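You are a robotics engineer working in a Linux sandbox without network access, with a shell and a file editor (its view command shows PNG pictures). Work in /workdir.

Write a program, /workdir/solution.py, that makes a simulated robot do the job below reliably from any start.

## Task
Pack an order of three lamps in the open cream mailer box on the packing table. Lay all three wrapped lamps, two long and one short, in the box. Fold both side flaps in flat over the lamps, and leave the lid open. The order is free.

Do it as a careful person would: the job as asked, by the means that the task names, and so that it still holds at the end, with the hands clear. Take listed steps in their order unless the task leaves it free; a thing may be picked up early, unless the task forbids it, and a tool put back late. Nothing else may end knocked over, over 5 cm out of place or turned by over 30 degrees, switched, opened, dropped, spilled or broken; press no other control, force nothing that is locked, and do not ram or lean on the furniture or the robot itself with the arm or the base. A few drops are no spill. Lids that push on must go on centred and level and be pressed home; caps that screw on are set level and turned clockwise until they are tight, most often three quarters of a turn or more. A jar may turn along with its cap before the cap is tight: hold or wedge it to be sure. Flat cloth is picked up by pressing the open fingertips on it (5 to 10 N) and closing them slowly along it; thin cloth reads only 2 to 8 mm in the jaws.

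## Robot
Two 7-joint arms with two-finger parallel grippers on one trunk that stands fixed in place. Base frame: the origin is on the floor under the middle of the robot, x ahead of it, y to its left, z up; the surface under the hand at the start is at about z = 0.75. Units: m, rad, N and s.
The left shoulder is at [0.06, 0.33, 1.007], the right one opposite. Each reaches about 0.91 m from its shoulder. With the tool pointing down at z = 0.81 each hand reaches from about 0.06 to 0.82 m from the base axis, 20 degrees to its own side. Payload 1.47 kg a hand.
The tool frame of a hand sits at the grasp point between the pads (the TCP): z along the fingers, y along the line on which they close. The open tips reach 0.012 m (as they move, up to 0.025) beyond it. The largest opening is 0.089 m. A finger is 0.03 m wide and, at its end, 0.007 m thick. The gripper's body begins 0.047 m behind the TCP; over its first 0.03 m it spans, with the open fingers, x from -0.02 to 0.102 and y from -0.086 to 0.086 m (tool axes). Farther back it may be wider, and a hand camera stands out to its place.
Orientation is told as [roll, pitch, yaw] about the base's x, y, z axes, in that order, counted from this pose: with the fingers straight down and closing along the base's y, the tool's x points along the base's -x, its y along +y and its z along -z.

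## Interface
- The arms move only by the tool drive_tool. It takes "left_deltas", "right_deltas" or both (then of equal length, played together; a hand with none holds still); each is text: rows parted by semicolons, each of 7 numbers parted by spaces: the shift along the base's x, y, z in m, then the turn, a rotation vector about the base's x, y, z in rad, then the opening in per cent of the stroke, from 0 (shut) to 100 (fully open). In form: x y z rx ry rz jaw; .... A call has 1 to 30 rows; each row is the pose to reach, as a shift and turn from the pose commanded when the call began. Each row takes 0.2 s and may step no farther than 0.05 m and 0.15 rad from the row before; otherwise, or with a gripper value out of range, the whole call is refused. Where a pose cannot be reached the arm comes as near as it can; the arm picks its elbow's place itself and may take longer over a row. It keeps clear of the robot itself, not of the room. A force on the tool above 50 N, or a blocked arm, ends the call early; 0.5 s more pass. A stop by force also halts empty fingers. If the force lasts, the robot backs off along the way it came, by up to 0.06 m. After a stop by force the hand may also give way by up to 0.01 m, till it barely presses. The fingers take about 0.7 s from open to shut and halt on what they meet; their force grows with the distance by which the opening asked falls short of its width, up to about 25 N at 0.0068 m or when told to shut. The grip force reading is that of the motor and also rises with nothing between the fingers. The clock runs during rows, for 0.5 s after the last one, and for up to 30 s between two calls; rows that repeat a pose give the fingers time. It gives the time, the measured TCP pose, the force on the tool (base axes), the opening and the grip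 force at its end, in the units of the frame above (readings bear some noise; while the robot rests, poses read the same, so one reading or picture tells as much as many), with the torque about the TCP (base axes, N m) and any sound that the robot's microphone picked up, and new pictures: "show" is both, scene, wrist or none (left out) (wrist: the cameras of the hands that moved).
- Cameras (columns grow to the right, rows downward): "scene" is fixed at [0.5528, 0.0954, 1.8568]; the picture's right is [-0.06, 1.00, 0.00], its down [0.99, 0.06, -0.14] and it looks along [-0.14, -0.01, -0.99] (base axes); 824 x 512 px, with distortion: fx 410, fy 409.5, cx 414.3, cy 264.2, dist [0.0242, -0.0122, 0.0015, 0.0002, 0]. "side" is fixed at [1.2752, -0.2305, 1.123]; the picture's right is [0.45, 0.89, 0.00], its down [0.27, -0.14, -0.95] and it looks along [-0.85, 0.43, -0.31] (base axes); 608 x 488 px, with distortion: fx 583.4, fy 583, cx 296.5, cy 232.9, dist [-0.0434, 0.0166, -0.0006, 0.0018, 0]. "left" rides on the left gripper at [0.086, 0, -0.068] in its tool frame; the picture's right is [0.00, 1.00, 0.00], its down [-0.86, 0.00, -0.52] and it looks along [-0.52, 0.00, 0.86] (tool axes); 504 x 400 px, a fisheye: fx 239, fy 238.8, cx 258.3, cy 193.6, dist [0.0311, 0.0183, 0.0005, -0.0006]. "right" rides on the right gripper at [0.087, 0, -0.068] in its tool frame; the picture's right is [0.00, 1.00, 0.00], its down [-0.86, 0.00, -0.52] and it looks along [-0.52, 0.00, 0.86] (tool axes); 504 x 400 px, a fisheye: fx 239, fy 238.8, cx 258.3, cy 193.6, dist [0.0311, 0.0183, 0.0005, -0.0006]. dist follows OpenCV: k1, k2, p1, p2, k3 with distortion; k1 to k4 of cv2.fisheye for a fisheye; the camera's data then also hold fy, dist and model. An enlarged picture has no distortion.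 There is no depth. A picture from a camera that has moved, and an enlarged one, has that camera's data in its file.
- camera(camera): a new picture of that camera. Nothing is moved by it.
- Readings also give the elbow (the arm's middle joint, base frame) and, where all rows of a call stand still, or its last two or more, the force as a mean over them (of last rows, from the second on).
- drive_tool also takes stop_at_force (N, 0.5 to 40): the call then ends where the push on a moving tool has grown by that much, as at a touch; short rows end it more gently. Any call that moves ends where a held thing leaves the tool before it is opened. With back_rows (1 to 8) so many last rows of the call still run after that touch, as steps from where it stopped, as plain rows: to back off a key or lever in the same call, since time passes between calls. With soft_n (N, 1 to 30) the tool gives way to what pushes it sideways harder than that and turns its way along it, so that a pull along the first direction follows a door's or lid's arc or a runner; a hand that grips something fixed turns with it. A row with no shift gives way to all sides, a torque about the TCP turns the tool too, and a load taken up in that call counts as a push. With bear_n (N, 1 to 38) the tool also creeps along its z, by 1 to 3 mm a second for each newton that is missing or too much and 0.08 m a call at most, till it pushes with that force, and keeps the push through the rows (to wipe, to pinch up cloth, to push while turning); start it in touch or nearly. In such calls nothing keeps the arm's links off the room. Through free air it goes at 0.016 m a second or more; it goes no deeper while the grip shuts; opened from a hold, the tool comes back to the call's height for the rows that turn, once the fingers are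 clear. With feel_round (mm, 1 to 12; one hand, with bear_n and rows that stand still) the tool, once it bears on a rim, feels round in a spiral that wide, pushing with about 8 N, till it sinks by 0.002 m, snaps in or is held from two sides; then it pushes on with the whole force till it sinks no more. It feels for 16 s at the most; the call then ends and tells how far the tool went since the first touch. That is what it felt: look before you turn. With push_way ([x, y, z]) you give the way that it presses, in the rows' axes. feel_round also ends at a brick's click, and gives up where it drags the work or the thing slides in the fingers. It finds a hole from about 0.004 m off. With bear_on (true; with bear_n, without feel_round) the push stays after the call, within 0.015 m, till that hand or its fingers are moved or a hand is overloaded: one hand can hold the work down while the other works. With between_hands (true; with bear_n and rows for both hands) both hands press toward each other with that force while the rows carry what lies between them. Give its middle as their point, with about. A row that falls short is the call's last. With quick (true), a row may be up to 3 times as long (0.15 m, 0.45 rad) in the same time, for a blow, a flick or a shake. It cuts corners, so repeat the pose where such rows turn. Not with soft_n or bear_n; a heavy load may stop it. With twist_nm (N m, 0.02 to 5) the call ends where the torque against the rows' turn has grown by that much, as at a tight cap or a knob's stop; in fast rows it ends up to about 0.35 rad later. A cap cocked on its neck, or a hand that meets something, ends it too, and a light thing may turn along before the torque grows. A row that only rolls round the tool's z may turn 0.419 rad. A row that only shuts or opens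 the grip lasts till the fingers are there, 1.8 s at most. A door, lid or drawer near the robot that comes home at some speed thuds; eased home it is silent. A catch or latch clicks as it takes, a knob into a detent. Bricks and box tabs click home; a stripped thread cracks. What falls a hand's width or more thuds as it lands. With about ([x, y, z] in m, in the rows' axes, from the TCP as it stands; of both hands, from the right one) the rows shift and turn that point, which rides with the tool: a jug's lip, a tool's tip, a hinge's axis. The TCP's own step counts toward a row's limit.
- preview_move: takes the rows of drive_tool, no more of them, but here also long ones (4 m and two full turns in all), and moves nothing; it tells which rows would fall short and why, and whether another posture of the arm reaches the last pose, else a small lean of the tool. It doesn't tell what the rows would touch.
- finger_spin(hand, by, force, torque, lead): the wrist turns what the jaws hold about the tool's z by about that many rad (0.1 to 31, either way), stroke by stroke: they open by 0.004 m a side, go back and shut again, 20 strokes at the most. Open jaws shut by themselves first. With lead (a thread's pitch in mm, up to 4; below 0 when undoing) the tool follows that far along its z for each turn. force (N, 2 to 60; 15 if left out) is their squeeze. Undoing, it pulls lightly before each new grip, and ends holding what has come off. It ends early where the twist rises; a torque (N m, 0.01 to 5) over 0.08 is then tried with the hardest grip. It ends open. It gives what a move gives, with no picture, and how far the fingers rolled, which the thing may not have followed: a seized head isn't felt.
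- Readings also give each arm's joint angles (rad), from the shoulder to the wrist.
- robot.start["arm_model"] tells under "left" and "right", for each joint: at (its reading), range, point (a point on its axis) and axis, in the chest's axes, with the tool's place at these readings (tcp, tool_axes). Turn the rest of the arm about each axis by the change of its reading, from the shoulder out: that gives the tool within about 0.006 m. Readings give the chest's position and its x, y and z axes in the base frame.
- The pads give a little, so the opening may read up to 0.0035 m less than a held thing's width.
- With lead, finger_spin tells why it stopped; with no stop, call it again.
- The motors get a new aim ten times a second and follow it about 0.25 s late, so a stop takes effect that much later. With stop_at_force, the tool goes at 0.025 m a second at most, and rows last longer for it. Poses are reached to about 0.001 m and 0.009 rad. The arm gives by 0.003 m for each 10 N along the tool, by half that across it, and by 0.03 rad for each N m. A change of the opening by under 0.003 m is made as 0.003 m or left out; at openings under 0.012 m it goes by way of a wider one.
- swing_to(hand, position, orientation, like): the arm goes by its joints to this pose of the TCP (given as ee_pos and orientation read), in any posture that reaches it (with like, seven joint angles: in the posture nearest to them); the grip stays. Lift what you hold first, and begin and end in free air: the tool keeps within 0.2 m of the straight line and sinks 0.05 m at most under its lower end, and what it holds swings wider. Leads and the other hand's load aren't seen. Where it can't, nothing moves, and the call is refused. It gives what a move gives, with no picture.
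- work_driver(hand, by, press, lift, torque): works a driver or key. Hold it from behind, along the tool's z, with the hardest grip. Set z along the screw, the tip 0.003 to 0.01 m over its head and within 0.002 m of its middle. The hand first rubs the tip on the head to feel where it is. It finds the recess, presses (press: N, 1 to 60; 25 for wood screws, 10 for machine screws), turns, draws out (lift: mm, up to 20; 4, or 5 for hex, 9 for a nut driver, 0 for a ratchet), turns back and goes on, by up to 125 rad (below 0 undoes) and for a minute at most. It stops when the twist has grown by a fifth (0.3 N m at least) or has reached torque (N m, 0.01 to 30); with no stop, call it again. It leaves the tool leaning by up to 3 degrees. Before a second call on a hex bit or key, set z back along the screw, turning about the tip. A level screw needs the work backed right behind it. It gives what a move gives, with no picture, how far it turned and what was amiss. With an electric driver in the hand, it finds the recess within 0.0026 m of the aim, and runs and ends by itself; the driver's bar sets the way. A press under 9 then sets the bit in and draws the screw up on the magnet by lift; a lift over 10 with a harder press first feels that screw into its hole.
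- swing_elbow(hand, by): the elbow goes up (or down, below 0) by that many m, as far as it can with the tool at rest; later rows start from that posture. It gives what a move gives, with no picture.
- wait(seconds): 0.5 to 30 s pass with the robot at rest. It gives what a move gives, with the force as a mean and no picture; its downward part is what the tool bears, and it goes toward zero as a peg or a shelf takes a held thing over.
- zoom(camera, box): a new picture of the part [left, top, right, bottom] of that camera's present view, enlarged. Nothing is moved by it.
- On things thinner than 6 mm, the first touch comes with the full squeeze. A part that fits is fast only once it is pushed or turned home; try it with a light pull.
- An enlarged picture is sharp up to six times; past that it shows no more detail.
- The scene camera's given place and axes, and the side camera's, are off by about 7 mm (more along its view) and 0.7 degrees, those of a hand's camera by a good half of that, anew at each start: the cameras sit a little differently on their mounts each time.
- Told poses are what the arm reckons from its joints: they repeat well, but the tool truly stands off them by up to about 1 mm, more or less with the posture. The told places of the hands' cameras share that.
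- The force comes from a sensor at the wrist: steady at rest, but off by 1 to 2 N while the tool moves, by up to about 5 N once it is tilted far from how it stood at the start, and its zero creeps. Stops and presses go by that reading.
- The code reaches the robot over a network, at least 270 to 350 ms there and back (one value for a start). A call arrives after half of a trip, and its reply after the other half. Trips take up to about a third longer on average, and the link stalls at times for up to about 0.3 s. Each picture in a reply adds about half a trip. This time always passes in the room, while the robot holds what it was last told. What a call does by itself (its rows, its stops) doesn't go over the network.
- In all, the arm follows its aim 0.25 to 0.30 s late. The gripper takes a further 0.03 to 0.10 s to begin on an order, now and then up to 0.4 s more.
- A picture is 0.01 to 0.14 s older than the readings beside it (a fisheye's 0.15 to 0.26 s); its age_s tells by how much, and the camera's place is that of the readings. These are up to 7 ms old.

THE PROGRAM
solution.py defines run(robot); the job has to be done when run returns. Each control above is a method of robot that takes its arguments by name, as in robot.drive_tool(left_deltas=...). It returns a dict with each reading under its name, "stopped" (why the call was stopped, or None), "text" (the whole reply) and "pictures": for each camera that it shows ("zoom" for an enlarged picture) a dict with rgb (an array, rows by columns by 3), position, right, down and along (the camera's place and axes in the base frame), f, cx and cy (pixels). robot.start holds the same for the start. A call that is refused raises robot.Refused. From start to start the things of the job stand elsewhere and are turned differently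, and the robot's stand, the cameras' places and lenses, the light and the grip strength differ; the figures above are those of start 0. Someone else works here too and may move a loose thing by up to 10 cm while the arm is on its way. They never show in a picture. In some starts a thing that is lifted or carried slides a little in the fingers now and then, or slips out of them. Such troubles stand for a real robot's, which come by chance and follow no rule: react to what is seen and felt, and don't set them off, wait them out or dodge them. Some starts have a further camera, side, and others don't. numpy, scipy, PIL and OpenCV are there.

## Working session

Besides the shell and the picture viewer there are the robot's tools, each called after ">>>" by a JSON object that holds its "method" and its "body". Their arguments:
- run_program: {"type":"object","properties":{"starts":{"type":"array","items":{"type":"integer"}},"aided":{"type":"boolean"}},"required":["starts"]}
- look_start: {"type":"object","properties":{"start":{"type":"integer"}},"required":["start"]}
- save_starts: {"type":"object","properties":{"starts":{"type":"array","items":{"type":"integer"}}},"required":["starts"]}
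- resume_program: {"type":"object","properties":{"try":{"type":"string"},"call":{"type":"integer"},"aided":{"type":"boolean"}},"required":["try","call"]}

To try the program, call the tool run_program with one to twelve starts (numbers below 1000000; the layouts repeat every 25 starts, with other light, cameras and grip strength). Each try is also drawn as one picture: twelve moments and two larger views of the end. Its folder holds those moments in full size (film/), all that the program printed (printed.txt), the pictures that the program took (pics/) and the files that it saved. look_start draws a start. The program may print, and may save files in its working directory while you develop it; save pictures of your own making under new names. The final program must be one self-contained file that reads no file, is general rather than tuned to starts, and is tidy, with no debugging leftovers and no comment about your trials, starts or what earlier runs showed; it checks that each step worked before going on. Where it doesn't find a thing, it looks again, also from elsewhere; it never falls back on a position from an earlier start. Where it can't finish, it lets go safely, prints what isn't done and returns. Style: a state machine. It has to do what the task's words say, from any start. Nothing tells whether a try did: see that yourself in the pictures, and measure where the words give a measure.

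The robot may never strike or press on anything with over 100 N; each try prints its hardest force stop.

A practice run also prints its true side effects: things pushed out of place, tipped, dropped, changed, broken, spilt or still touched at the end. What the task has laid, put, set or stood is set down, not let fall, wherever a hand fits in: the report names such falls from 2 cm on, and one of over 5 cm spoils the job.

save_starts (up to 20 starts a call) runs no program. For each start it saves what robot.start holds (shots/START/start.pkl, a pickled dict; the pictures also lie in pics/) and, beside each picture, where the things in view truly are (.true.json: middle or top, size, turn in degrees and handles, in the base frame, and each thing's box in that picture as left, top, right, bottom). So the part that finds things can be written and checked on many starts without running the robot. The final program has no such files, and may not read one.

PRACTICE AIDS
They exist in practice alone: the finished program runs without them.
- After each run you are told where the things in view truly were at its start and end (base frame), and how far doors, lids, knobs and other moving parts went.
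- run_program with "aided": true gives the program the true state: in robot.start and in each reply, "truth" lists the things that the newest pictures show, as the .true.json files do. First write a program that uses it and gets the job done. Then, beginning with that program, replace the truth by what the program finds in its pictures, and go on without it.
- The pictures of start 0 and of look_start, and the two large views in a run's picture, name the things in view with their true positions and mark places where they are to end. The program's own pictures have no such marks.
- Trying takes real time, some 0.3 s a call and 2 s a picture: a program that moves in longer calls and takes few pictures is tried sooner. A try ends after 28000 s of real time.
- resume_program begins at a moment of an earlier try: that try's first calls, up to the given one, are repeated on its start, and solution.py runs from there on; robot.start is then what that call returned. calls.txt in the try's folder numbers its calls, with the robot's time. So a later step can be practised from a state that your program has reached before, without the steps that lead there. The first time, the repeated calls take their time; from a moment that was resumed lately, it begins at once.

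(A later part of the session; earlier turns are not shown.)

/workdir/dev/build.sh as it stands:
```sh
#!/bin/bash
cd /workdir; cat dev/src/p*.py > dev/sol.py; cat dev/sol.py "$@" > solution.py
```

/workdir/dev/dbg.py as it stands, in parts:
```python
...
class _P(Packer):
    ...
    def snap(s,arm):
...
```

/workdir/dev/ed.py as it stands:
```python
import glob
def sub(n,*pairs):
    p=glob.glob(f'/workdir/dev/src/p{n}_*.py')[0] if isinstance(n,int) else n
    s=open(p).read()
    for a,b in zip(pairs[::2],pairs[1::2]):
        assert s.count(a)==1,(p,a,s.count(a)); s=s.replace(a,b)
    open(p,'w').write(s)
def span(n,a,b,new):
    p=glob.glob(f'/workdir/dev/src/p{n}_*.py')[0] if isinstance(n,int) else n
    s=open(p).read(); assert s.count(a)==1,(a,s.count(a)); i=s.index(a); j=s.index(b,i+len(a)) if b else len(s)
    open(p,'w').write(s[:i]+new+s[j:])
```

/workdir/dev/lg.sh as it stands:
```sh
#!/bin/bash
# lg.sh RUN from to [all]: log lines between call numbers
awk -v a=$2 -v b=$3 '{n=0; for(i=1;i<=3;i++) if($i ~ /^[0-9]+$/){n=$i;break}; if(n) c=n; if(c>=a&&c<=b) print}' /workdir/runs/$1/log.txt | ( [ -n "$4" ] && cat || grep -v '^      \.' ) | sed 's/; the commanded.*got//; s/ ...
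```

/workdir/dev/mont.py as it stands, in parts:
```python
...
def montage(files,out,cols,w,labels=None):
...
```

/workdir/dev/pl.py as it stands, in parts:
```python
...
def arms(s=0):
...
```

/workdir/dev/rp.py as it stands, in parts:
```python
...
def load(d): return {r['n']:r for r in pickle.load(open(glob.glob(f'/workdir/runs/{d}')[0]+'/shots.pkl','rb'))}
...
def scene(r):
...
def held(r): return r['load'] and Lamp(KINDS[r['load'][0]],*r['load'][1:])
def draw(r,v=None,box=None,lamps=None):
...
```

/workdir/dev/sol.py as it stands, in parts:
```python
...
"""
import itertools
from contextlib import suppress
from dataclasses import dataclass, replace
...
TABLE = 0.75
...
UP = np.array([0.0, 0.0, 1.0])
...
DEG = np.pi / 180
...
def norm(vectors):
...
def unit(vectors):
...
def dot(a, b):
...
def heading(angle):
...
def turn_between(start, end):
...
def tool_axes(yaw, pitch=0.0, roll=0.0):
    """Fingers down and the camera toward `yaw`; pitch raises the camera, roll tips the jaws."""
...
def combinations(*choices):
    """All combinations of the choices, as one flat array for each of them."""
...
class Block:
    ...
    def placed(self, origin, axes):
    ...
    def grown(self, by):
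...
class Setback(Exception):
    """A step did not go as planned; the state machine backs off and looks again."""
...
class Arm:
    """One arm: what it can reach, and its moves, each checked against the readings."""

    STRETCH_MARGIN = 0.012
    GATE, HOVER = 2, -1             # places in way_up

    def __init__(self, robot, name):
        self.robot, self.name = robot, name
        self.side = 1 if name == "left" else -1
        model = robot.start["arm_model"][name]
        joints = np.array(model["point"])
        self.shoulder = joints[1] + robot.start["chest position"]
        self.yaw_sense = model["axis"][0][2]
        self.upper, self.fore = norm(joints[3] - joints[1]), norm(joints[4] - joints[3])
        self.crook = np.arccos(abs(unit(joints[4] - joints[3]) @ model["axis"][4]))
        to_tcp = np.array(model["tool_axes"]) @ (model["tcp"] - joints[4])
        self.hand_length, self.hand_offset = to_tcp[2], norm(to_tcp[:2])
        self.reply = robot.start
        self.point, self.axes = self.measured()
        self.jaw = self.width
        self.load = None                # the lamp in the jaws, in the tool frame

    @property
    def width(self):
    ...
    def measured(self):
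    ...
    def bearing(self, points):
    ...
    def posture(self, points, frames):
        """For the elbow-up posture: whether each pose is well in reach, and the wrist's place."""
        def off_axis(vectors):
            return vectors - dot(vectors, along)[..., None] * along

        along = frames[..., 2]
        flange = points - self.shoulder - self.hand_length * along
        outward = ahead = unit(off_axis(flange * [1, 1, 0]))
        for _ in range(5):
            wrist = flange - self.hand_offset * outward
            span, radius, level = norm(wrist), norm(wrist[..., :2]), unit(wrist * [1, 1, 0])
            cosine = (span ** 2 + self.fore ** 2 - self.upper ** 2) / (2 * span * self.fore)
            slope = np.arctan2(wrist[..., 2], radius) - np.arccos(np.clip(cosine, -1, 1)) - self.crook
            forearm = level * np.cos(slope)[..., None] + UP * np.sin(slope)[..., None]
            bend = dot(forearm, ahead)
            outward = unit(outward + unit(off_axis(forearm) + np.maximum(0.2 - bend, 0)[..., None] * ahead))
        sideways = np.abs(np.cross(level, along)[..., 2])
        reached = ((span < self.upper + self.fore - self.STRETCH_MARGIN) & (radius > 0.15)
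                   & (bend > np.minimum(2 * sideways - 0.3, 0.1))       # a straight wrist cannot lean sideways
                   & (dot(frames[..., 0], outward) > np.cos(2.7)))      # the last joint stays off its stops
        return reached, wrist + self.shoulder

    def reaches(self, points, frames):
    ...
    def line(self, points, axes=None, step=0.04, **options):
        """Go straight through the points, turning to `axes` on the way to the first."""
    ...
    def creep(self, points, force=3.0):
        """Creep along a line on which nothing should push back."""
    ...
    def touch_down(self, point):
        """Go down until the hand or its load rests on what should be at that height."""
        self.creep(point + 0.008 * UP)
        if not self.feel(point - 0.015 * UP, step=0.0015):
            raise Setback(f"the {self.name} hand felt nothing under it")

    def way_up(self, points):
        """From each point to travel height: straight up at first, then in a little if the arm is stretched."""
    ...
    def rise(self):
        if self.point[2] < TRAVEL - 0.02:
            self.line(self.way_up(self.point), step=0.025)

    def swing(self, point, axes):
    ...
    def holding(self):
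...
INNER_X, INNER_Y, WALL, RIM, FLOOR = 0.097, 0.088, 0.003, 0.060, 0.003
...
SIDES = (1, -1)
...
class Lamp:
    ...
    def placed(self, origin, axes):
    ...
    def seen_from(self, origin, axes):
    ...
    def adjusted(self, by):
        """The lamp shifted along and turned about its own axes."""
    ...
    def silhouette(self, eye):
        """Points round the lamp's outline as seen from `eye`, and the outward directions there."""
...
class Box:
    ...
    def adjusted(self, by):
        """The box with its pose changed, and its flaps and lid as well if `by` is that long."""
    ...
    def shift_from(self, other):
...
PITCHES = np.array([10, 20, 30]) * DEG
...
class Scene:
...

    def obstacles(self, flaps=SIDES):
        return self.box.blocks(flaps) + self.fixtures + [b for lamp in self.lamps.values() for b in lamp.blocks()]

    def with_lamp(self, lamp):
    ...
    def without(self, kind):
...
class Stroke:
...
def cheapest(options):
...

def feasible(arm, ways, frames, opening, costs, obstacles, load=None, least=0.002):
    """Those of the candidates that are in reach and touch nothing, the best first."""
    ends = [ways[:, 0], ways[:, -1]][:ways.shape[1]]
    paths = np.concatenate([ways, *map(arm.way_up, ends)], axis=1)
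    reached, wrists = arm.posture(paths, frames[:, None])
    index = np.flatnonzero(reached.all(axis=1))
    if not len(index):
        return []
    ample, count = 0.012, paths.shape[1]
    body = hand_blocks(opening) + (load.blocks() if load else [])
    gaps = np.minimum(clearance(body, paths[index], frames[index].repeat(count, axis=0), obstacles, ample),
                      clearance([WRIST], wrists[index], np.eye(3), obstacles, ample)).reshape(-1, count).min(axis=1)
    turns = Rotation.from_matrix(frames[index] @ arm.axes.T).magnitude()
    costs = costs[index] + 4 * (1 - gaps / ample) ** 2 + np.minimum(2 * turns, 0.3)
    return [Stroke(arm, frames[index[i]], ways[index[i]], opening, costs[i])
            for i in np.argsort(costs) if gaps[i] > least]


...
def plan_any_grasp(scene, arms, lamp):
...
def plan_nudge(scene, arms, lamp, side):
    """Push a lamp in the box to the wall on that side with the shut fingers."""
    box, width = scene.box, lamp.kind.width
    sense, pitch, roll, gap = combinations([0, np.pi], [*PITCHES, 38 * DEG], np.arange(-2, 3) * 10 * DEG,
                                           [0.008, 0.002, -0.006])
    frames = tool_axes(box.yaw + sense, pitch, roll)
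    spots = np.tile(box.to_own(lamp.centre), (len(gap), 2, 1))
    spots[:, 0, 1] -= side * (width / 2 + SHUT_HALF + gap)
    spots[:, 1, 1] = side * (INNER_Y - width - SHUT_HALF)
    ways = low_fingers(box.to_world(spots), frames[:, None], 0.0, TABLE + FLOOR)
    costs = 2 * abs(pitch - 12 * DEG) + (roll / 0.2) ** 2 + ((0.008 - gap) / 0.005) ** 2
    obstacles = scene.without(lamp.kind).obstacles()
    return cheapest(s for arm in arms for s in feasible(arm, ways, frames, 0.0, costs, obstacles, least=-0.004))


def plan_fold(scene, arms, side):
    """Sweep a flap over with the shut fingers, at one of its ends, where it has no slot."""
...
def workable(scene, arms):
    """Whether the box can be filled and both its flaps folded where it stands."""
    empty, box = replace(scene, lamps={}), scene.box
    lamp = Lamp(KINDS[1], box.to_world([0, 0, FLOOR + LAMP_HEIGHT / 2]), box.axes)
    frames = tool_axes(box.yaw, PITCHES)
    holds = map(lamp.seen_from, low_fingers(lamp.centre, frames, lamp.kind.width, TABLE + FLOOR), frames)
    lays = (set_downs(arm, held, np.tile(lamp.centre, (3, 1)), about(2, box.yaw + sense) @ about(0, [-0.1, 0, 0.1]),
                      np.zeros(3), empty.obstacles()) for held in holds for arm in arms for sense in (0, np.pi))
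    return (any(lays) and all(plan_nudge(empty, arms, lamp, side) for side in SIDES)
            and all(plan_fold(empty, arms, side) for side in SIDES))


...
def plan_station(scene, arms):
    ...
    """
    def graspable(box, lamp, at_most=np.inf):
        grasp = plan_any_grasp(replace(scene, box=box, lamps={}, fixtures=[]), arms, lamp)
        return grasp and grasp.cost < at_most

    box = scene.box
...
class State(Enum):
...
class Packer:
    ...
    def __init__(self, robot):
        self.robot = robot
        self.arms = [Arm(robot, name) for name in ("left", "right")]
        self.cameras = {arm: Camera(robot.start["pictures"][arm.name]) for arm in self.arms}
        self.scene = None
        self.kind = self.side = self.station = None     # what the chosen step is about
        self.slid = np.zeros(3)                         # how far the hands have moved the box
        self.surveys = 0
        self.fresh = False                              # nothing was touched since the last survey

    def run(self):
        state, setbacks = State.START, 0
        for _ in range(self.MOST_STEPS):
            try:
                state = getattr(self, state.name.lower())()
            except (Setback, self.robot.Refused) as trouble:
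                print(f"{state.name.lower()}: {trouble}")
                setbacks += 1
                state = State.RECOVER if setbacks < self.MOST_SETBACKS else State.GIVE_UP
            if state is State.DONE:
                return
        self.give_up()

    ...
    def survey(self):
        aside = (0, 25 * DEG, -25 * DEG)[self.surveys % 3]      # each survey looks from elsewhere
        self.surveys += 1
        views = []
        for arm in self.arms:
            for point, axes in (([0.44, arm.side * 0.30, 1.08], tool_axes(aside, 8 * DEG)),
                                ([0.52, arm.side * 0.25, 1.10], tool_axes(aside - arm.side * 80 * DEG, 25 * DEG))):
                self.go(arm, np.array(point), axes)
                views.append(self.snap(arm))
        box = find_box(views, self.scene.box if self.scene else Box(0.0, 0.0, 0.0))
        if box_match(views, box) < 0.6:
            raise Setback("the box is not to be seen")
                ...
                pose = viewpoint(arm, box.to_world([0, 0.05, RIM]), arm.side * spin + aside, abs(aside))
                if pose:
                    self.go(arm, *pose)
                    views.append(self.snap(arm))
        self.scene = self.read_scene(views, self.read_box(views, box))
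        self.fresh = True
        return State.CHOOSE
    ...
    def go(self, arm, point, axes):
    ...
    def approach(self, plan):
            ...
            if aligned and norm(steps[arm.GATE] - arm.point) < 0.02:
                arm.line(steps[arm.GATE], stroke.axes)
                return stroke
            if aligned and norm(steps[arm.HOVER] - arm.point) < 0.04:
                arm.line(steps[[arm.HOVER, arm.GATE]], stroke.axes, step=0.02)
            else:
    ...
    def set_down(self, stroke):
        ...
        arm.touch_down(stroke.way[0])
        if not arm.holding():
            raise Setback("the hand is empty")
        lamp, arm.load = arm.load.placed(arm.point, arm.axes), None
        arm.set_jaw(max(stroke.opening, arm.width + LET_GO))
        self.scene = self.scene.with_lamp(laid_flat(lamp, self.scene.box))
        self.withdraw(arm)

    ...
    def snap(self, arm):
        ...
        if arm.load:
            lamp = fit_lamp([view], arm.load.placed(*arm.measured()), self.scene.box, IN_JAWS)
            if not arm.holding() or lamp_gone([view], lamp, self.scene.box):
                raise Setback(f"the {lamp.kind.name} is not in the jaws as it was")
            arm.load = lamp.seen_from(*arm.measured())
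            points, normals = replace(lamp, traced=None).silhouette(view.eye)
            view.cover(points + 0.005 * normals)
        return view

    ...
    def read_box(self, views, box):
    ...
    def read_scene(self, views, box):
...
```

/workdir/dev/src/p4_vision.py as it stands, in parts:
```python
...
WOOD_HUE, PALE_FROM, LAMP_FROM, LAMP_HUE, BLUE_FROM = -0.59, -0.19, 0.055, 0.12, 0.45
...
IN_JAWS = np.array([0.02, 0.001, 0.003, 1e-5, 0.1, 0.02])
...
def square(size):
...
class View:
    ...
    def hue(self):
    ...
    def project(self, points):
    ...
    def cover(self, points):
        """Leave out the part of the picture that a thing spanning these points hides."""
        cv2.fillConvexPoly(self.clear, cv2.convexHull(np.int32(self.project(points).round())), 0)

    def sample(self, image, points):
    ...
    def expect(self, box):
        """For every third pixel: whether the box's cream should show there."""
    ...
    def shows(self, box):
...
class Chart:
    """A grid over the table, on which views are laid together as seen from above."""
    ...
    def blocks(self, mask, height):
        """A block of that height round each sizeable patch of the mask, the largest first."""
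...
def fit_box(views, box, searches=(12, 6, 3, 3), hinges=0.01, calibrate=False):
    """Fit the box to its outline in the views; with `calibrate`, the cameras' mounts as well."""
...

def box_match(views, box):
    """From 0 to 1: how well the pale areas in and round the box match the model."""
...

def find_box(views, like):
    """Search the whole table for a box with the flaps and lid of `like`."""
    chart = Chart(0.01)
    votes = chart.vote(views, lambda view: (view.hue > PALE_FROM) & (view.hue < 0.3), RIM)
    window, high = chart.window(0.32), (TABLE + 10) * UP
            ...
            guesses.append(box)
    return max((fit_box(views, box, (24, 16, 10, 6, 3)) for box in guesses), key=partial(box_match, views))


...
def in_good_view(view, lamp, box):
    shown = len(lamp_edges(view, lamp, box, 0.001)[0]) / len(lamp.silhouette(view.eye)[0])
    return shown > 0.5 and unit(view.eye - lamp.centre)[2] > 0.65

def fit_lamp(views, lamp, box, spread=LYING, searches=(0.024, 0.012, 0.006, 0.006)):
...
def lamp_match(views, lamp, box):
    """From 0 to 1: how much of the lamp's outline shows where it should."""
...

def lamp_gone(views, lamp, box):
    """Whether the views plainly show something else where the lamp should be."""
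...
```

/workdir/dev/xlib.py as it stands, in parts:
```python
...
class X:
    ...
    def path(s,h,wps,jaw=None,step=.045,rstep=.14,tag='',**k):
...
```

View /workdir/dev/m.png

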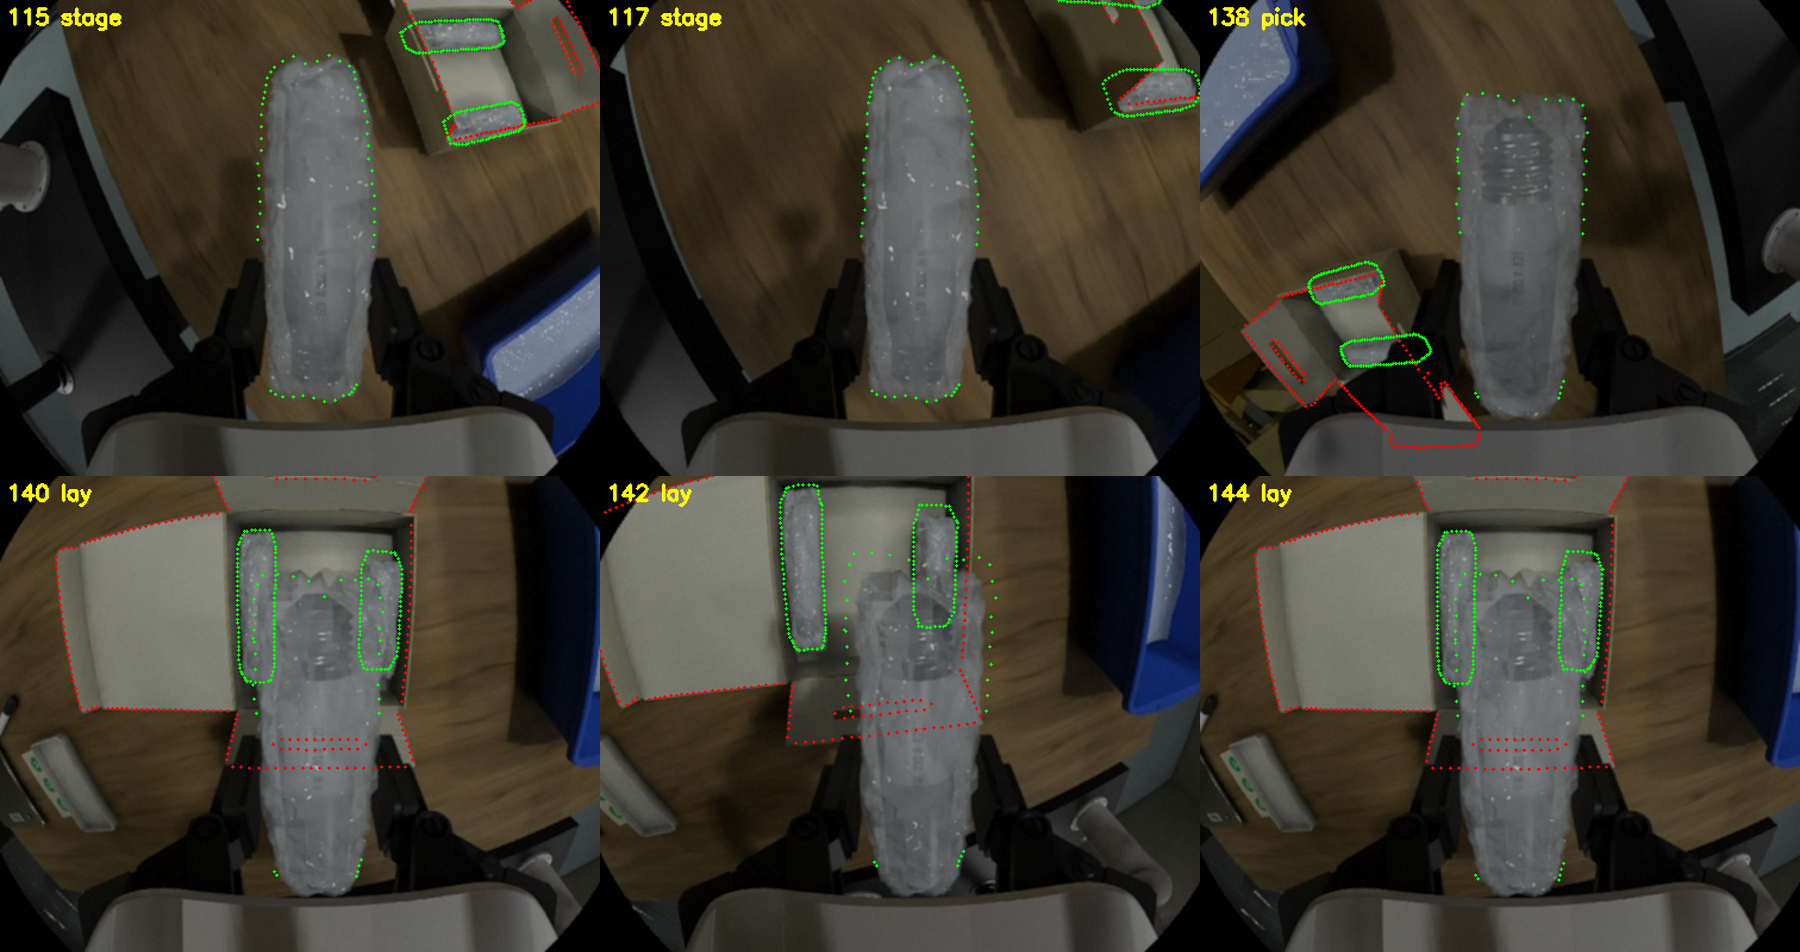

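```bash
cd /workdir && bash dev/lg.sh 015_start9 242 254 all | cut -c1-200; bash dev/lg.sh 015_start10 166 185 | cut -c1-220;  bash dev/lg.sh 015_start7 20 44 all | cut -c1-200
```

```text
LAY 242 t482 thick long lamp -1 slid [-39.9 -18. -0.1]
 . 243 s t490.5 l [0.6941, 0.0885, 1.0002] F [0.2, 0.3, -0.6] w 0.0475 10.4 q [ 0.3 0.6 0.1 1.2 -0.1 1.2 0.2]
 look 244 l z0.250 m0.98 B(0.749,0.065,346.2) f[110.8 111.7 182.4] thin [ 2 68 24 -2] short[-11 -69 24 -1] held[3.7 0.6 7. 3.8] | box[1.1 0.4 0.3] true 110.1,110.8 thin [-1 0 0 0] thick[ 3 -1 5 -1]t1 
 . 245 d t494.2 l [0.7337, 0.0703, 0.8717] F [0.2, 0.3, -0.5] w 0.0475 10.8 q [0.3 1. 0.1 0.8 0. 1.3 0.1]
 look 246 l z0.122 m0.96 B(0.749,0.064,346.2) f[110.6 111.7 181.9] thin [ 2 67 24 -2] short[-11 -69 24 -1] held[ 0.3 2.7 0.4 -3.8] | box[ 0.6 -0.4 0.4] true 110.1,110.8 thin [0 1 0 1] thick[ 0 -4 10 -
SETBACK lay 246 Setback('there is no safe way to do this')
 . 247 d t496.9 l [0.7314, 0.0702, 0.9461] F [0.5, 0.4, -0.3] w 0.0475 10.4 q [0.3 1.1 0.1 0.4 0. 1.6 0.1]
SETBACK recover 247 Setback('the left hand fell short')
 . 248 d t498.0 l [0.7308, 0.0712, 0.9501] F [0.2, 0.5, -0.3] w 0.0475 10.7 q [0.3 1.1 0.1 0.4 0. 1.6 0.1]
SETBACK recover 248 Setback('the left hand fell short')
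 . 249 d t499.2 l [0.7296, 0.071, 0.9551] F [0.1, 0.3, -0.2] w 0.0475 10.0 q [0.3 1.1 0.1 0.4 0. 1.6 0.1]
SETBACK recover 249 Setback('the left hand fell short')
 . 250 d t500.4 l [0.7274, 0.0726, 0.9621] F [0.4, 0.4, -0.1] w 0.0475 10.6 q [0.3 1.1 0.1 0.4 0. 1.6 0.1]
SETBACK recover 250 Setback('the left hand fell short')
 . 251 d t501.7 l [0.7264, 0.0727, 0.9681] F [0.2, 0.5, -0.3] w 0.0475 10.3 q [0.3 1.1 0.1 0.4 0. 1.6 0.1]
SETBACK recover 251 Setback('the left hand fell short')
 . 252 d t503.2 l [0.7247, 0.0733, 0.9746] F [0.1, 0.5, -0.3] w 0.0475 10.0 q [0.3 1.1 0.1 0.4 0. 1.6 0.1]
SETBACK recover 252 Setback('the left hand fell short')
 . 253 d t505.3 l [0.6681, 0.0951, 0.9989] F [0.4, 0.4, -0.7] w 0.0475 10.7 q [0.3 0.6 0.1 1.2 0. 1.3 0.1]
SURVEY 253 t505 thick long lamp -1 slid [-39.9 -18. -0.1]
 . 254 s t507.5 l [0.44, 0.3004, 1.0798] F [0.3, 0.3, -0.6] w 0.0475 10.5 q [ 0.1 -0.4 -0. 2.2 0.1 1.3 -0.4]
 look 166 l z0.250 m0.89 B(0.833,0.048,-127.3) f[ 0. 1.2 183.8] thick[-12 61 24 3] thin [ -5 -70 24 -4] short[-10 -6 24 -1] | box[-0.1 0.7 0.2] true -0.0,-0.0 thin [ 0 -4 0 0] thick[-1 0 0 1] short[ 7 1 0 -1]
SURVEY 166 t347 short lamp 1 slid [-1.3 -1.1 0.7]
 surveyed B(1.093,0.072,143.9) f[ 38.5 2.4 183.2] thin [ -5 -70 24 -4] short[-10 -6 24 -1] thick[-12 61 24 3] | box[260.2 24.6 -88.1] true -0.0,-0.0 thin [-250 -255 0 -89] thick[-152 -94 0 -88] short[208 180 0 -89] fix [
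FOLD 184 t386 short lamp 1 slid [-1.3 -1.1 0.7]
SETBACK fold 184 Setback('there is no safe way to do this')
SURVEY 184 t386 short lamp 1 slid [-1.3 -1.1 0.7]
SETBACK survey 20 Setback('the pictures of the box do not agree')
SURVEY 20 t42 None None slid [0. 0. 0.]
 . 21 s t47.4 l [0.4394, 0.3002, 1.08] F [-0.6, 0.4, -0.1] w 0.0887 0.0 q [ 0.1 -0.4 0. 2.2 -0.1 1.3 0.6]
 . 23 s t50.7 l [0.52, 0.25, 1.1002] F [0.1, -0.7, 0.2] w 0.0887 0.1 q [ 0.1 -0.3 -0.1 2. 0.4 1.1 -1.1]
 . 25 s t53.6 l [0.3704, 0.5481, 1.13] F [0.3, -0.1, -0.2] w 0.0887 0.0 q [-0.6 -0.3 -0. 1.9 -0. 1.6 0. ]
 . 26 s t55.5 r [0.4399, -0.2995, 1.0799] F [0.4, 0.1, -0.5] w 0.0887 0.2 q [ 0.1 -0.4 -0. 2.2 0. 1.3 -0.4]
 . 28 s t58.6 r [0.5202, -0.2502, 1.1005] F [-0.4, -0.1, -0.3] w 0.0887 0.1 q [-0.1 0. 0.1 1.7 0.4 1.6 -1.9]
 . 30 s t64.2 r [0.2055, 0.4548, 1.0064] F [-0.3, 0.1, -1.5] w 0.0887 0.1 q [ 1.2 0.8 0.2 1.2 0.6 0.6 -2.5]
SETBACK survey 31 Refused('it found no way there; nothing moved')
SURVEY 31 t64 None None slid [0. 0. 0.]
 . 32 s t69.6 r [0.4766, -0.1594, 1.0404] F [0.0, 0.2, -0.2] w 0.0887 0.1 q [ 0.5 -0.1 -0.1 1.9 -0. 1.3 0. ]
 . 33 s t71.9 r [0.3707, -0.5484, 1.1301] F [0.5, 0.4, -0.3] w 0.0887 0.2 q [-0.6 -0.3 -0. 1.9 -0. 1.6 0. ]
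 . 34 s t73.6 l [0.4395, 0.2996, 1.0801] F [-0.3, -0.3, 0.2] w 0.0887 0.1 q [ 0.1 -0.4 -0. 2.2 0. 1.3 -0.4]
 . 36 s t76.8 l [0.5204, 0.2505, 1.0997] F [0.3, -0.2, 0.1] w 0.0887 0.0 q [-0.1 0. 0.1 1.7 0.4 1.6 -1.9]
 . 38 s t80.4 l [0.3711, 0.5483, 1.1298] F [-0.1, -0.3, -0.1] w 0.0887 0.1 q [-0.6 -0.3 0. 1.9 0. 1.6 -0. ]
 . 39 s t82.2 r [0.44, -0.2983, 1.0802] F [0.4, 0.1, -0.2] w 0.0887 0.0 q [ 0.1 -0.4 0. 2.2 -0.1 1.3 0.6]
 . 41 s t85.5 r [0.5202, -0.249, 1.1003] F [0.6, 0.0, -0.7] w 0.0887 0.0 q [ 0.1 -0.3 -0.1 2. 0.4 1.1 -1.1]
 . 43 s t90.2 r [0.3163, -0.6995, 1.0397] F [0.0, 0.1, -0.5] w 0.0887 0.0 q [-1. -0.1 0. 1.9 0. 1.3 0. ]
SETBACK survey 43 Refused('it found no way there; nothing moved')
SURVEY 43 t90 None None slid [0. 0. 0.]
 . 44 s t92.0 r [0.372, -0.5464, 1.13] F [-0.3, 0.7, -0.6] w 0.0887 0.1 q [-0.6 -0.3 -0. 1.9 -0. 1.6 0. ]
```

```bash
cd /workdir && python - <<'E'
import sys; sys.path.insert(0,'dev')
from ed import *
sub(1,'import itertools\n','import copy\nimport itertools\nfrom collections import Counter\n')
sub(2,'''    STRETCH_MARGIN = 0.012
''','',
'''        self.crook =''','''        self.stretch = self.upper + self.fore - 0.012
        self.crook =''',
'(span < self.upper + self.fore - self.STRETCH_MARGIN)','(span < self.stretch)',
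'''        self.load = None                # the lamp in the jaws, in the tool frame
''','''        self.load = None                # the lamp in the jaws, in the tool frame
        self.failed = []                # strokes that went wrong, which plans then steer clear of
''',
'''            self.line(self.way_up(self.point), step=0.025)
''','''            way = self.way_up(self.point)
            excess = norm(self.posture(way, self.axes)[1] - self.shoulder) - self.stretch
            self.line(way - 1.2 * np.maximum(excess, 0)[:, None] * heading(self.bearing(way)), step=0.025)
''',
'''        self.creep(point + 0.008 * UP)
''','''        self.creep(point + 0.014 * UP)
''')
sub(4,'''def find_box(views, like):
    """Search the whole table for a box with the flaps and lid of `like`."""
    chart = Chart(0.01)
''','''def find_box(views, like):
    """Search the whole table, and the place of `like`, for a box with its flaps and lid."""
    chart = Chart(0.01)
''','''    return max((fit_box(views, box, (24, 16, 10, 6, 3)) for box in guesses), key=partial(box_match, views))
''','''    fits = [fit_box(views, box, (24, 16, 10, 6, 3)) for box in guesses] + [fit_box(views, like)]
    return max(fits, key=partial(box_match, views))
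''','unit(view.eye - lamp.centre)[2] > 0.65','unit(view.eye - lamp.centre)[2] > 0.75',
'''def lamp_gone(''','''def follow_held(view, lamp, box, others):
    """A lamp in the jaws, moved only if its outline plainly shows that it has slid or tipped."""
    view = copy.copy(view)
    for other in others:
        view.cover_lamp(other)
    best, best_match = lamp, lamp_match([view], lamp, box) + 0.08
    for along, pitch in itertools.product((0, 0.025, -0.025), (0, 0.4, -0.4)):
        if best_match < 0.9 or along == pitch == 0:
            slid = fit_lamp([view], lamp.adjusted(np.array([along, 0, 0, 0, pitch, 0])), box, IN_JAWS)
            match = lamp_match([view], slid, box) - 0.2 * abs(pitch)
            if match > best_match:
                best, best_match = slid, match
    return best


def lamp_gone(''',
'''        cv2.fillConvexPoly(self.clear, cv2.convexHull(np.int32(self.project(points).round())), 0)
''','''        self.clear = cv2.fillConvexPoly(self.clear.copy(), cv2.convexHull(np.int32(self.project(points).round())), 0)

    def cover_lamp(self, lamp):
        points, normals = replace(lamp, traced=None).silhouette(self.eye)
        self.cover(points + 0.005 * normals)
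''')
sub(5,'''    def obstacles(self, flaps=SIDES):
        return self.box.blocks(flaps) + self.fixtures + [b for lamp in self.lamps.values() for b in lamp.blocks()]
''','''    def obstacles(self, flaps=SIDES, give=0.0):
        """Everything on the table as blocks; lamps may be brushed aside by `give`."""
        lamps = [block.grown(-give) for lamp in self.lamps.values() for block in lamp.blocks()]
        return self.box.blocks(flaps) + self.fixtures + lamps
''','''    costs = costs[index] + 4 * (1 - gaps / ample) ** 2 + np.minimum(2 * turns, 0.3)
''','''    slack = np.minimum(arm.stretch - norm(wrists[index] - arm.shoulder).max(axis=1), ample)
    costs = costs[index] + 4 * (1 - gaps / ample) ** 2 + 2 * (1 - slack / ample) ** 2 + np.minimum(2 * turns, 0.3)
    for stroke in arm.failed:
        alike = norm(frames[index] - stroke.axes).sum(axis=1) + norm(ways[index, 0] - stroke.way[0]) / 0.05 < 0.15
        costs += 3 * alike
''','''    sense, pitch, roll, gap = combinations([0, np.pi], [*PITCHES, 38 * DEG], np.arange(-2, 3) * 10 * DEG,
                                           [0.008, 0.002, -0.006])''','''    sense, pitch, roll, gap, lift = combinations([0, np.pi], [*PITCHES, 38 * DEG], np.arange(-2, 3) * 10 * DEG,
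                                                 [0.008, 0.002, -0.006], [0.002, 0.009])''',
'''frames[:, None], 0.0, TABLE + FLOOR)
    costs = 2 * abs(pitch - 12 * DEG) + (roll / 0.2) ** 2 + ((0.008 - gap) / 0.005) ** 2
    obstacles = scene.without(lamp.kind).obstacles()
    return cheapest(s for arm in arms for s in feasible(arm, ways, frames, 0.0, costs, obstacles, least=-0.004))
''','''frames[:, None], 0.0, TABLE + FLOOR + lift[:, None])
    costs = 2 * abs(pitch - 12 * DEG) + (roll / 0.2) ** 2 + ((0.008 - gap) / 0.005) ** 2 + 30 * lift
    obstacles = scene.without(lamp.kind).obstacles(give=0.005)
    return cheapest(stroke for arm in arms for stroke in feasible(arm, ways, frames, 0.0, costs, obstacles))
''','''    return (any(lays) and all(plan_nudge(empty, arms, lamp, side) for side in SIDES)
            and all(plan_fold(empty, arms, side) for side in SIDES))
''','''    return (any(easy(cheapest(strokes)) for strokes in lays)
            and all(easy(plan_nudge(empty, arms, lamp, side)) for side in SIDES)
            and all(plan_fold(empty, arms, side) for side in SIDES))
''','''def feasible(''','''def easy(stroke, limit=3.0):
    return bool(stroke) and stroke.cost < limit


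def feasible(''','''    def graspable(box, lamp, at_most=np.inf):
        grasp = plan_any_grasp(replace(scene, box=box, lamps={}, fixtures=[]), arms, lamp)
        return grasp and grasp.cost < at_most
''','''    def graspable(box, lamp, limit):
        return easy(plan_any_grasp(replace(scene, box=box, lamps={}, fixtures=[]), arms, lamp), limit)
''')
sub(6,'''            lamp = fit_lamp([view], arm.load.placed(*arm.measured()), self.scene.box, IN_JAWS)
            if not arm.holding() or lamp_gone([view], lamp, self.scene.box):
                raise Setback(f"the {lamp.kind.name} is not in the jaws as it was")
            arm.load = lamp.seen_from(*arm.measured())
            points, normals = replace(lamp, traced=None).silhouette(view.eye)
            view.cover(points + 0.005 * normals)
''','''            if not arm.holding():
                raise Setback(f"the {arm.name} hand is empty")
            lamp = follow_held(view, arm.load.placed(*arm.measured()), self.scene.box, self.scene.lamps.values())
            arm.load = lamp.seen_from(*arm.measured())
            view.cover_lamp(lamp)
''','''        self.scene = self.read_scene(views, self.read_box(views, box))
''','''        self.scene = self.read_scene(views, self.read_box(views, find_box(views, box)))
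''','''                if pose:
                    self.go(arm, *pose)
                    views.append(self.snap(arm))
''','''                if pose:
                    with suppress(self.robot.Refused):
                        self.go(arm, *pose)
                        views.append(self.snap(arm))
''','''        state, setbacks = State.START, 0
        for _ in range(self.MOST_STEPS):
            try:
                state = getattr(self, state.name.lower())()
            except (Setback, self.robot.Refused) as trouble:
                print(f"{state.name.lower()}: {trouble}")
                setbacks += 1
                state = State.RECOVER if setbacks < self.MOST_SETBACKS else State.GIVE_UP
''','''        state = State.START
        for _ in range(self.MOST_STEPS):
            self.stroke = None
            try:
                state = getattr(self, state.name.lower())()
            except (Setback, self.robot.Refused) as trouble:
                print(f"{state.name.lower()}: {trouble}")
                if self.stroke:
                    self.stroke.arm.failed.append(self.stroke)
                self.setbacks[state] += 1
                state = State.RECOVER if sum(self.setbacks.values()) < self.MOST_SETBACKS else State.GIVE_UP
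''','''        self.surveys = 0
''','''        self.stroke = None                              # the one that is under way
        self.setbacks = Counter()
        self.surveys = 0
''','''                arm.line(steps[arm.GATE], stroke.axes)
                return stroke
''','''                arm.line(steps[arm.GATE], stroke.axes)
                self.stroke = stroke
                return stroke
''')
E
bash dev/build.sh dev/dbg.py; python dev/t5.py 2>&1 | cut -c1-200
```

```text
0 [0 0 0] [] 0.1s | ['l p10 r0 c0.7', 'l p10 r0 c0.7', 'l p10 r0 c0.7'] fold ['l p0 r0 c0.3', 'l p40 r-0 c1.7'] 0.1s
1 [-10  -4   0] [] 2.9s | ['r p10 r0 c1.1', 'l p20 r0 c2.5', 'l p20 r0 c2.4'] fold ['l p10 r0 c0.6', 'r p0 r0 c0.3'] pinch ['l p19 r20 c0.5', 'r p9 r-20 c0.3'] home [True, True] 0.4s
2 [0 0 0] [] 0.1s | ['l p10 r0 c0.7', 'l p10 r0 c0.7', 'l p10 r0 c0.7'] fold ['l p0 r0 c0.3', 'l p10 r-0 c0.6'] 0.1s
3 [0 0 0] [] 0.1s | ['r p20 r0 c1.4', 'r p20 r0 c0.9', 'r p20 r0 c0.9'] fold ['l p30 r0 c1.3', 'l p10 r0 c0.6'] 0.3s
4 [-12   2   0] [] 3.6s | ['l p20 r0 c0.9', 'l p30 r0 c4.0', 'l p10 r0 c2.0'] fold ['l p0 r0 c0.3', 'l p10 r-0 c0.6'] pinch ['l p19 r20 c0.5', 'r p19 r-20 c0.5'] home [True, True] 0.4s
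5 [0 8 0] [] 0.7s | ['l p10 r0 c0.7', 'l p10 r0 c0.8', 'l p10 r0 c0.7'] fold ['l p0 r0 c0.3', 'l p30 r-0 c1.3'] pinch ['l p9 r20 c0.3', 'NONE'] home [True, True] 0.2s
6 [0 0 0] [] 0.1s | ['l p10 r0 c0.7', 'l p10 r0 c0.7', 'l p10 r0 c0.7'] fold ['r p0 r0 c0.3', 'l p0 r0 c0.3'] 0.1s
7 [ 2  2 23] [] 1.1s | ['l p20 r0 c0.9', 'l p20 r0 c0.9', 'l p20 r0 c0.9'] fold ['l p10 r-0 c0.6', 'r p50 r-0 c2.0'] pinch ['l p9 r20 c0.3', 'NONE'] home [True, True] 0.3s
8 [4 0 0] [] 0.7s | ['l p10 r0 c0.7', 'l p10 r0 c0.7', 'l p20 r0 c0.9'] fold ['l p10 r-0 c0.6', 'l p0 r0 c0.3'] pinch ['l p9 r20 c0.3', 'l p9 r-20 c0.3'] home [True, True] 0.3s
9 [-4  2  0] [] 1.4s | ['l p10 r0 c0.7', 'l p20 r0 c6.5', 'l p10 r0 c0.7'] fold ['l p0 r50 c3.2', 'l p0 r0 c0.3'] pinch ['NONE', 'l p9 r20 c0.3'] home [False, True] 0.3s
10 [-10   4   0] [] 2.4s | ['l p20 r0 c0.9', 'l p20 r0 c0.9', 'l p20 r0 c0.9'] fold ['l p0 r0 c0.3', 'l p20 r-0 c1.0'] pinch ['r p9 r20 c0.3', 'NONE'] home [True, True] 0.3s
11 [0 0 0] [] 0.1s | ['l p10 r0 c0.7', 'l p10 r0 c0.7', 'l p10 r0 c0.7'] fold ['l p30 r-0 c1.3', 'l p0 r0 c0.3'] 0.1s
12 [-4  2  0] [] 0.5s | ['l p20 r0 c0.9', 'l p20 r0 c0.9', 'l p20 r0 c0.9'] fold ['l p40 r-0 c1.7', 'l p0 r0 c0.3'] pinch ['NONE', 'l p9 r-20 c0.3'] home [True, True] 0.3s
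13 [-6  0  0] [] 0.9s | ['l p10 r0 c0.8', 'l p10 r0 c0.8', 'l p10 r0 c0.8'] fold ['l p0 r0 c0.3', 'l p0 r0 c0.3'] pinch ['l p19 r-20 c0.5', 'l p19 r20 c0.5'] home [True, True] 0.3s
14 [0 0 0] [] 0.1s | ['l p20 r0 c0.9', 'NONE', 'l p20 r0 c0.9'] fold ['l p10 r-0 c0.6', 'r p30 r-0 c1.3'] 0.2s
15 [0 0 0] [] 0.2s | ['l p10 r0 c0.7', 'r p20 r0 c0.9', 'l p10 r0 c0.7'] fold ['l p0 r0 c0.3', 'l p0 r0 c0.3'] 0.2s
16 [0 0 0] [] 0.1s | ['l p10 r0 c0.7', 'l p10 r0 c0.7', 'l p10 r0 c0.7'] fold ['l p0 r0 c0.3', 'r p50 r0 c2.0'] 0.1s
17 [0 0 0] [] 0.1s | ['l p10 r0 c0.7', 'l p10 r0 c0.7', 'l p10 r0 c0.7'] fold ['r p10 r0 c0.6', 'l p0 r0 c0.3'] 0.1s
18 [0 0 0] [] 0.1s | ['r p10 r0 c0.7', 'r p10 r0 c0.7', 'l p20 r0 c0.9'] fold ['l p30 r-0 c1.3', 'l p0 r0 c0.3'] 0.1s
19 [0 0 0] [] 0.1s | ['l p20 r0 c1.7', 'l p20 r0 c1.5', 'l p20 r0 c1.1'] fold ['l p10 r-0 c0.6', 'r p40 r-0 c1.7'] 0.2s
20 [0 0 0] [] 0.1s | ['l p20 r0 c0.9', 'l p10 r0 c0.7', 'l p10 r0 c0.7'] fold ['l p0 r0 c0.3', 'l p20 r-0 c1.0'] 0.1s
21 [0 0 0] [] 0.1s | ['l p10 r0 c1.1', 'l p10 r0 c1.2', 'l p10 r0 c1.1'] fold ['l p20 r-0 c1.0', 'l p0 r0 c0.3'] 0.2s
22 [2 0 0] [] 0.2s | ['r p10 r0 c0.8', 'r p10 r0 c0.8', 'l p20 r0 c1.0'] fold ['l p40 r0 c1.7', 'l p0 r0 c0.3'] pinch ['NONE', 'l p9 r-20 c0.3'] home [True, True] 0.3s
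23 [-2  2  0] [] 0.3s | ['l p10 r0 c0.8', 'l p10 r0 c0.8', 'l p10 r0 c0.8'] fold ['l p10 r0 c0.6', 'l p0 r0 c0.3'] pinch ['r p9 r-20 c0.3', 'l p9 r20 c0.3'] home [True, True] 0.3s
24 [0 0 0] [] 0.1s | ['l p10 r0 c0.7', 'l p10 r0 c0.7', 'l p10 r0 c0.7'] fold ['l p-0 r-50 c5.1', 'l p10 r0 c0.6'] 0.1s
```

```bash
cd /workdir && python - <<'E'
import sys; sys.path.insert(0,'/workdir/dev')
from rp import *
S=load('015_start10'); ns=[n for n in sorted(S) if 166<n<=184]; print(ns)
vs=[view(S[n]) for n in ns]; b0=scene(S[ns[0]]).box
t=time.time()
b=find_box(vs[:4],b0); print(b.shift_from(b0)*[1e3,1e3,57],[round(box_match([v],b),2) for v in vs],[v.shows(b) for v in vs],time.time()-t)
b=find_box(vs,b); print(b.shift_from(b0)*[1e3,1e3,57],[round(box_match([v],b),2) for v in vs],time.time()-t)
w=scene(S[[n for n in sorted(S) if n>184][0]]).box
print([round(box_match([v],w),2) for v in vs],box_match(vs,w),box_match(vs,b),box_match(vs[:4],w),box_match(vs[:4],b))
montage([draw(S[n],v,b) for n,v in zip(ns,vs)],'/workdir/dev/m.png',4,450)
S=load('015_start9'); h=held(S[138])
for n in (138,140,142,144,154,156,159,161,163,165,168,170,172,246):
    r=S[n]; v=view(r); sc=scene(r); l=follow_held(v,h.placed(*r['tool']),sc.box,sc.lamps.values()).seen_from(*r['tool']); print(n,(l.centre-h.centre)*1e3,turn_between(h.axes,l.axes)/DEG)
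E
```

```text
[168, 170, 173, 175, 177, 179, 182, 184]
[252.7  12.3 -89.2] [np.float64(0.0), np.float64(0.0), np.float64(0.0), np.float64(0.85), np.float64(0.72), np.float64(0.73), np.float64(0.67), np.float64(0.66)] [np.False_, np.False_, np.False_, np.True_, np.True_, np.True_, np.True_, np.True_] 1.4077632427215576
[ 2.3 -2.3 -0.1] [np.float64(0.25), np.float64(0.78), np.float64(0.0), np.float64(0.86), np.float64(0.88), np.float64(0.94), np.float64(0.91), np.float64(0.9)] 3.531214952468872
[np.float64(0.0), np.float64(0.0), np.float64(0.0), np.float64(0.8), np.float64(0.81), np.float64(0.81), np.float64(0.77), np.float64(0.8)] 0.7974400397663726 0.900009190331771 0.7877758913412564 0.8163793103448276
138 [0. 0. 0.] [0. 0. 0.]
140 [-0.  0.  0.] [ 0. -0. -0.]
142 [0. 0. 0.] [0. 0. 0.]
144 [ 0.  0. -0.] [0. 0. 0.]
154 [-0.2  0.6  0.5] [-0.1 -1.3  0.5]
156 [ 0.  0. -0.] [ 0. -0. -0.]
159 [31.   0.3  3.9] [0.  2.5 0.5]
161 [-31.1  -0.1  -3.6] [-0.  24.9  0.4]
163 [0. 0. 0.] [ 0. -0.  0.]
165 [0. 0. 0.] [ 0. -0.  0.]
168 [-0.  0.  0.] [ 0. -0. -0.]
170 [0. 0. 0.] [0. 0. 0.]
172 [-0. -0.  0.] [-0.  0. -0.]
246 [-0. -0.  0.] [ 0.  0. -0.]
```

View /workdir/dev/m.png

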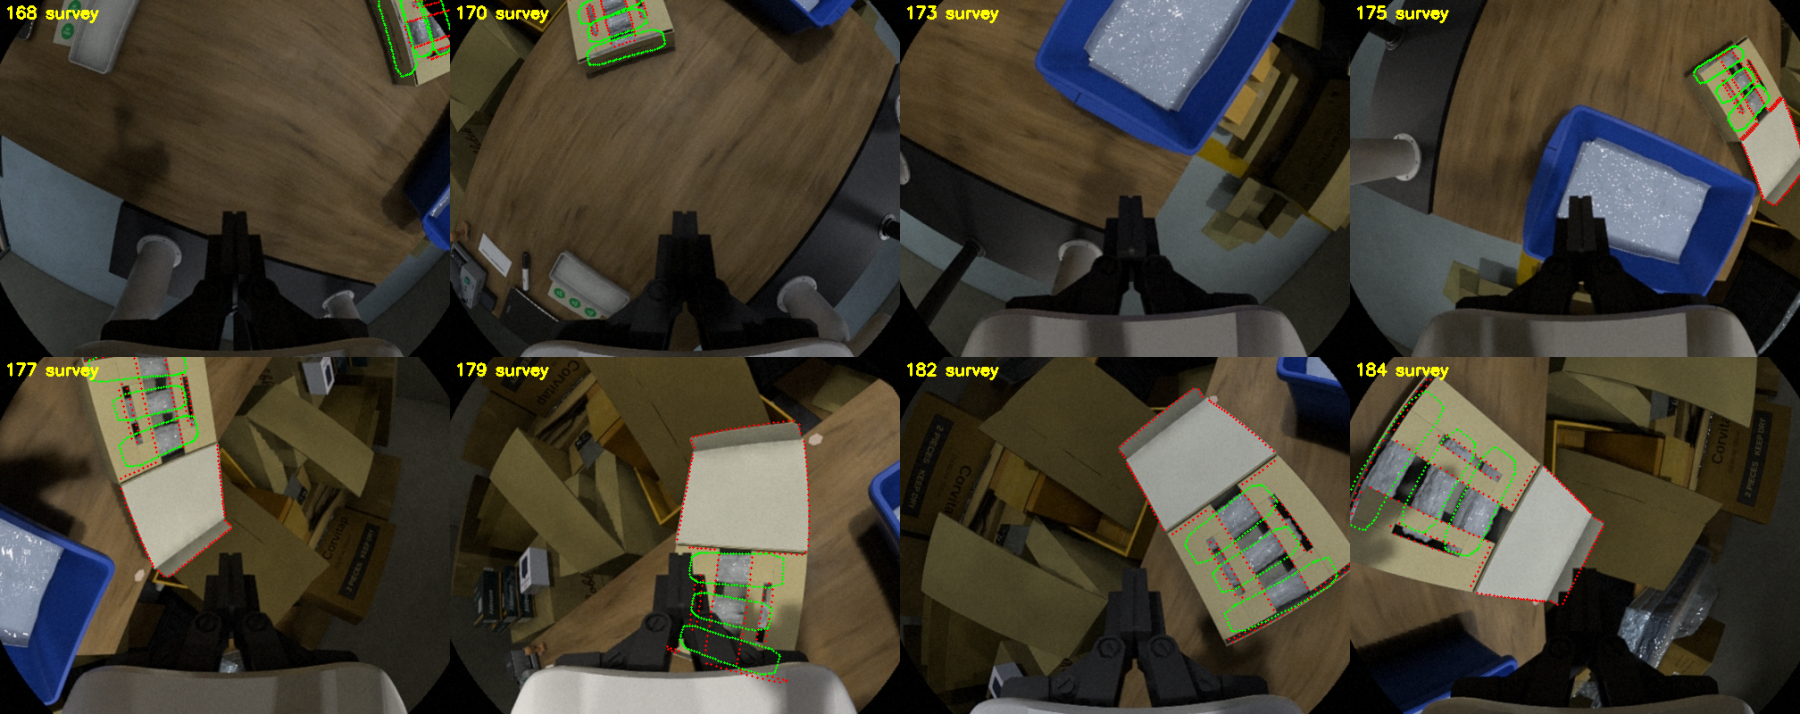

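```bash
cd /workdir && python - <<'E'
import sys; sys.path.insert(0,'dev')
from ed import *
span(4,'def box_match(','def find_box','''def box_overlap(views, box):
    """How many pixels in and round the box are pale in both the views and the model, and in either."""
    both = either = 0
    for view in views:
        expected, pale = view.expect(box), view.pale[::3, ::3] > 0.5
        near = (view.clear[::3, ::3] > 0) & (cv2.dilate(np.uint8(expected), square(9)) > 0)
        both += np.sum(pale & expected)
        either += np.sum(near & (expected | (pale & (view.hue[::3, ::3] < LAMP_FROM))))
    return both, max(either, 200)


def box_match(views, box):
    return np.divide(*box_overlap(views, box))


''')
sub(4,'''    return max(fits, key=partial(box_match, views))
''','''    return max(fits, key=lambda box: np.dot(box_overlap(views, box), [1, -0.7]))
''')
sub(5,'all(plan_fold(empty, arms, side) for side in SIDES)','all(easy(plan_fold(empty, arms, side)) for side in SIDES)')
sub(6,'''(([0.44, arm.side * 0.30, 1.08], tool_axes(aside, 8 * DEG)),
                                ([0.52, arm.side * 0.25, 1.10], tool_axes(aside - arm.side * 80 * DEG, 25 * DEG))):''',
'''(([0.40, arm.side * 0.28, 1.10], tool_axes(aside, 18 * DEG)),
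                                ([0.56, arm.side * 0.18, 1.10], tool_axes(aside - arm.side * 80 * DEG, 25 * DEG))):''')
E
bash dev/build.sh dev/dbg.py; python dev/t5.py 9 24 2>&1 | cut -c1-200;  python - <<'E'
import sys; sys.path.insert(0,'/workdir/dev')
from pl import *
for arm in arms(0):
  for aside in (0,25*DEG,-25*DEG):
    print([bool(arm.reaches(np.array(p),a)) for p,a in (([0.40, arm.side * 0.28, 1.10], tool_axes(aside, 18 * DEG)),([0.56, arm.side * 0.18, 1.10], tool_axes(aside - arm.side * 80 * DEG, 25 * DEG)))],end='')
E
```

```text
9 [-4 -4  0] [] 2.0s | ['l p20 r0 c0.9', 'l p20 r0 c6.5', 'l p20 r0 c0.9'] fold ['r p50 r0 c2.2', 'l p10 r-0 c0.6'] pinch ['NONE', 'l p9 r20 c0.3'] home [False, True] 0.4s
24 [-2  0  0] [] 0.4s | ['l p10 r0 c0.7', 'l p10 r0 c0.7', 'l p10 r0 c0.7'] fold ['l p50 r-0 c2.0', 'l p0 r0 c0.3'] pinch ['NONE', 'l p9 r20 c0.3'] home [True, True] 0.3s
[True, True][True, True][True, True][True, True][True, True][True, True]
```

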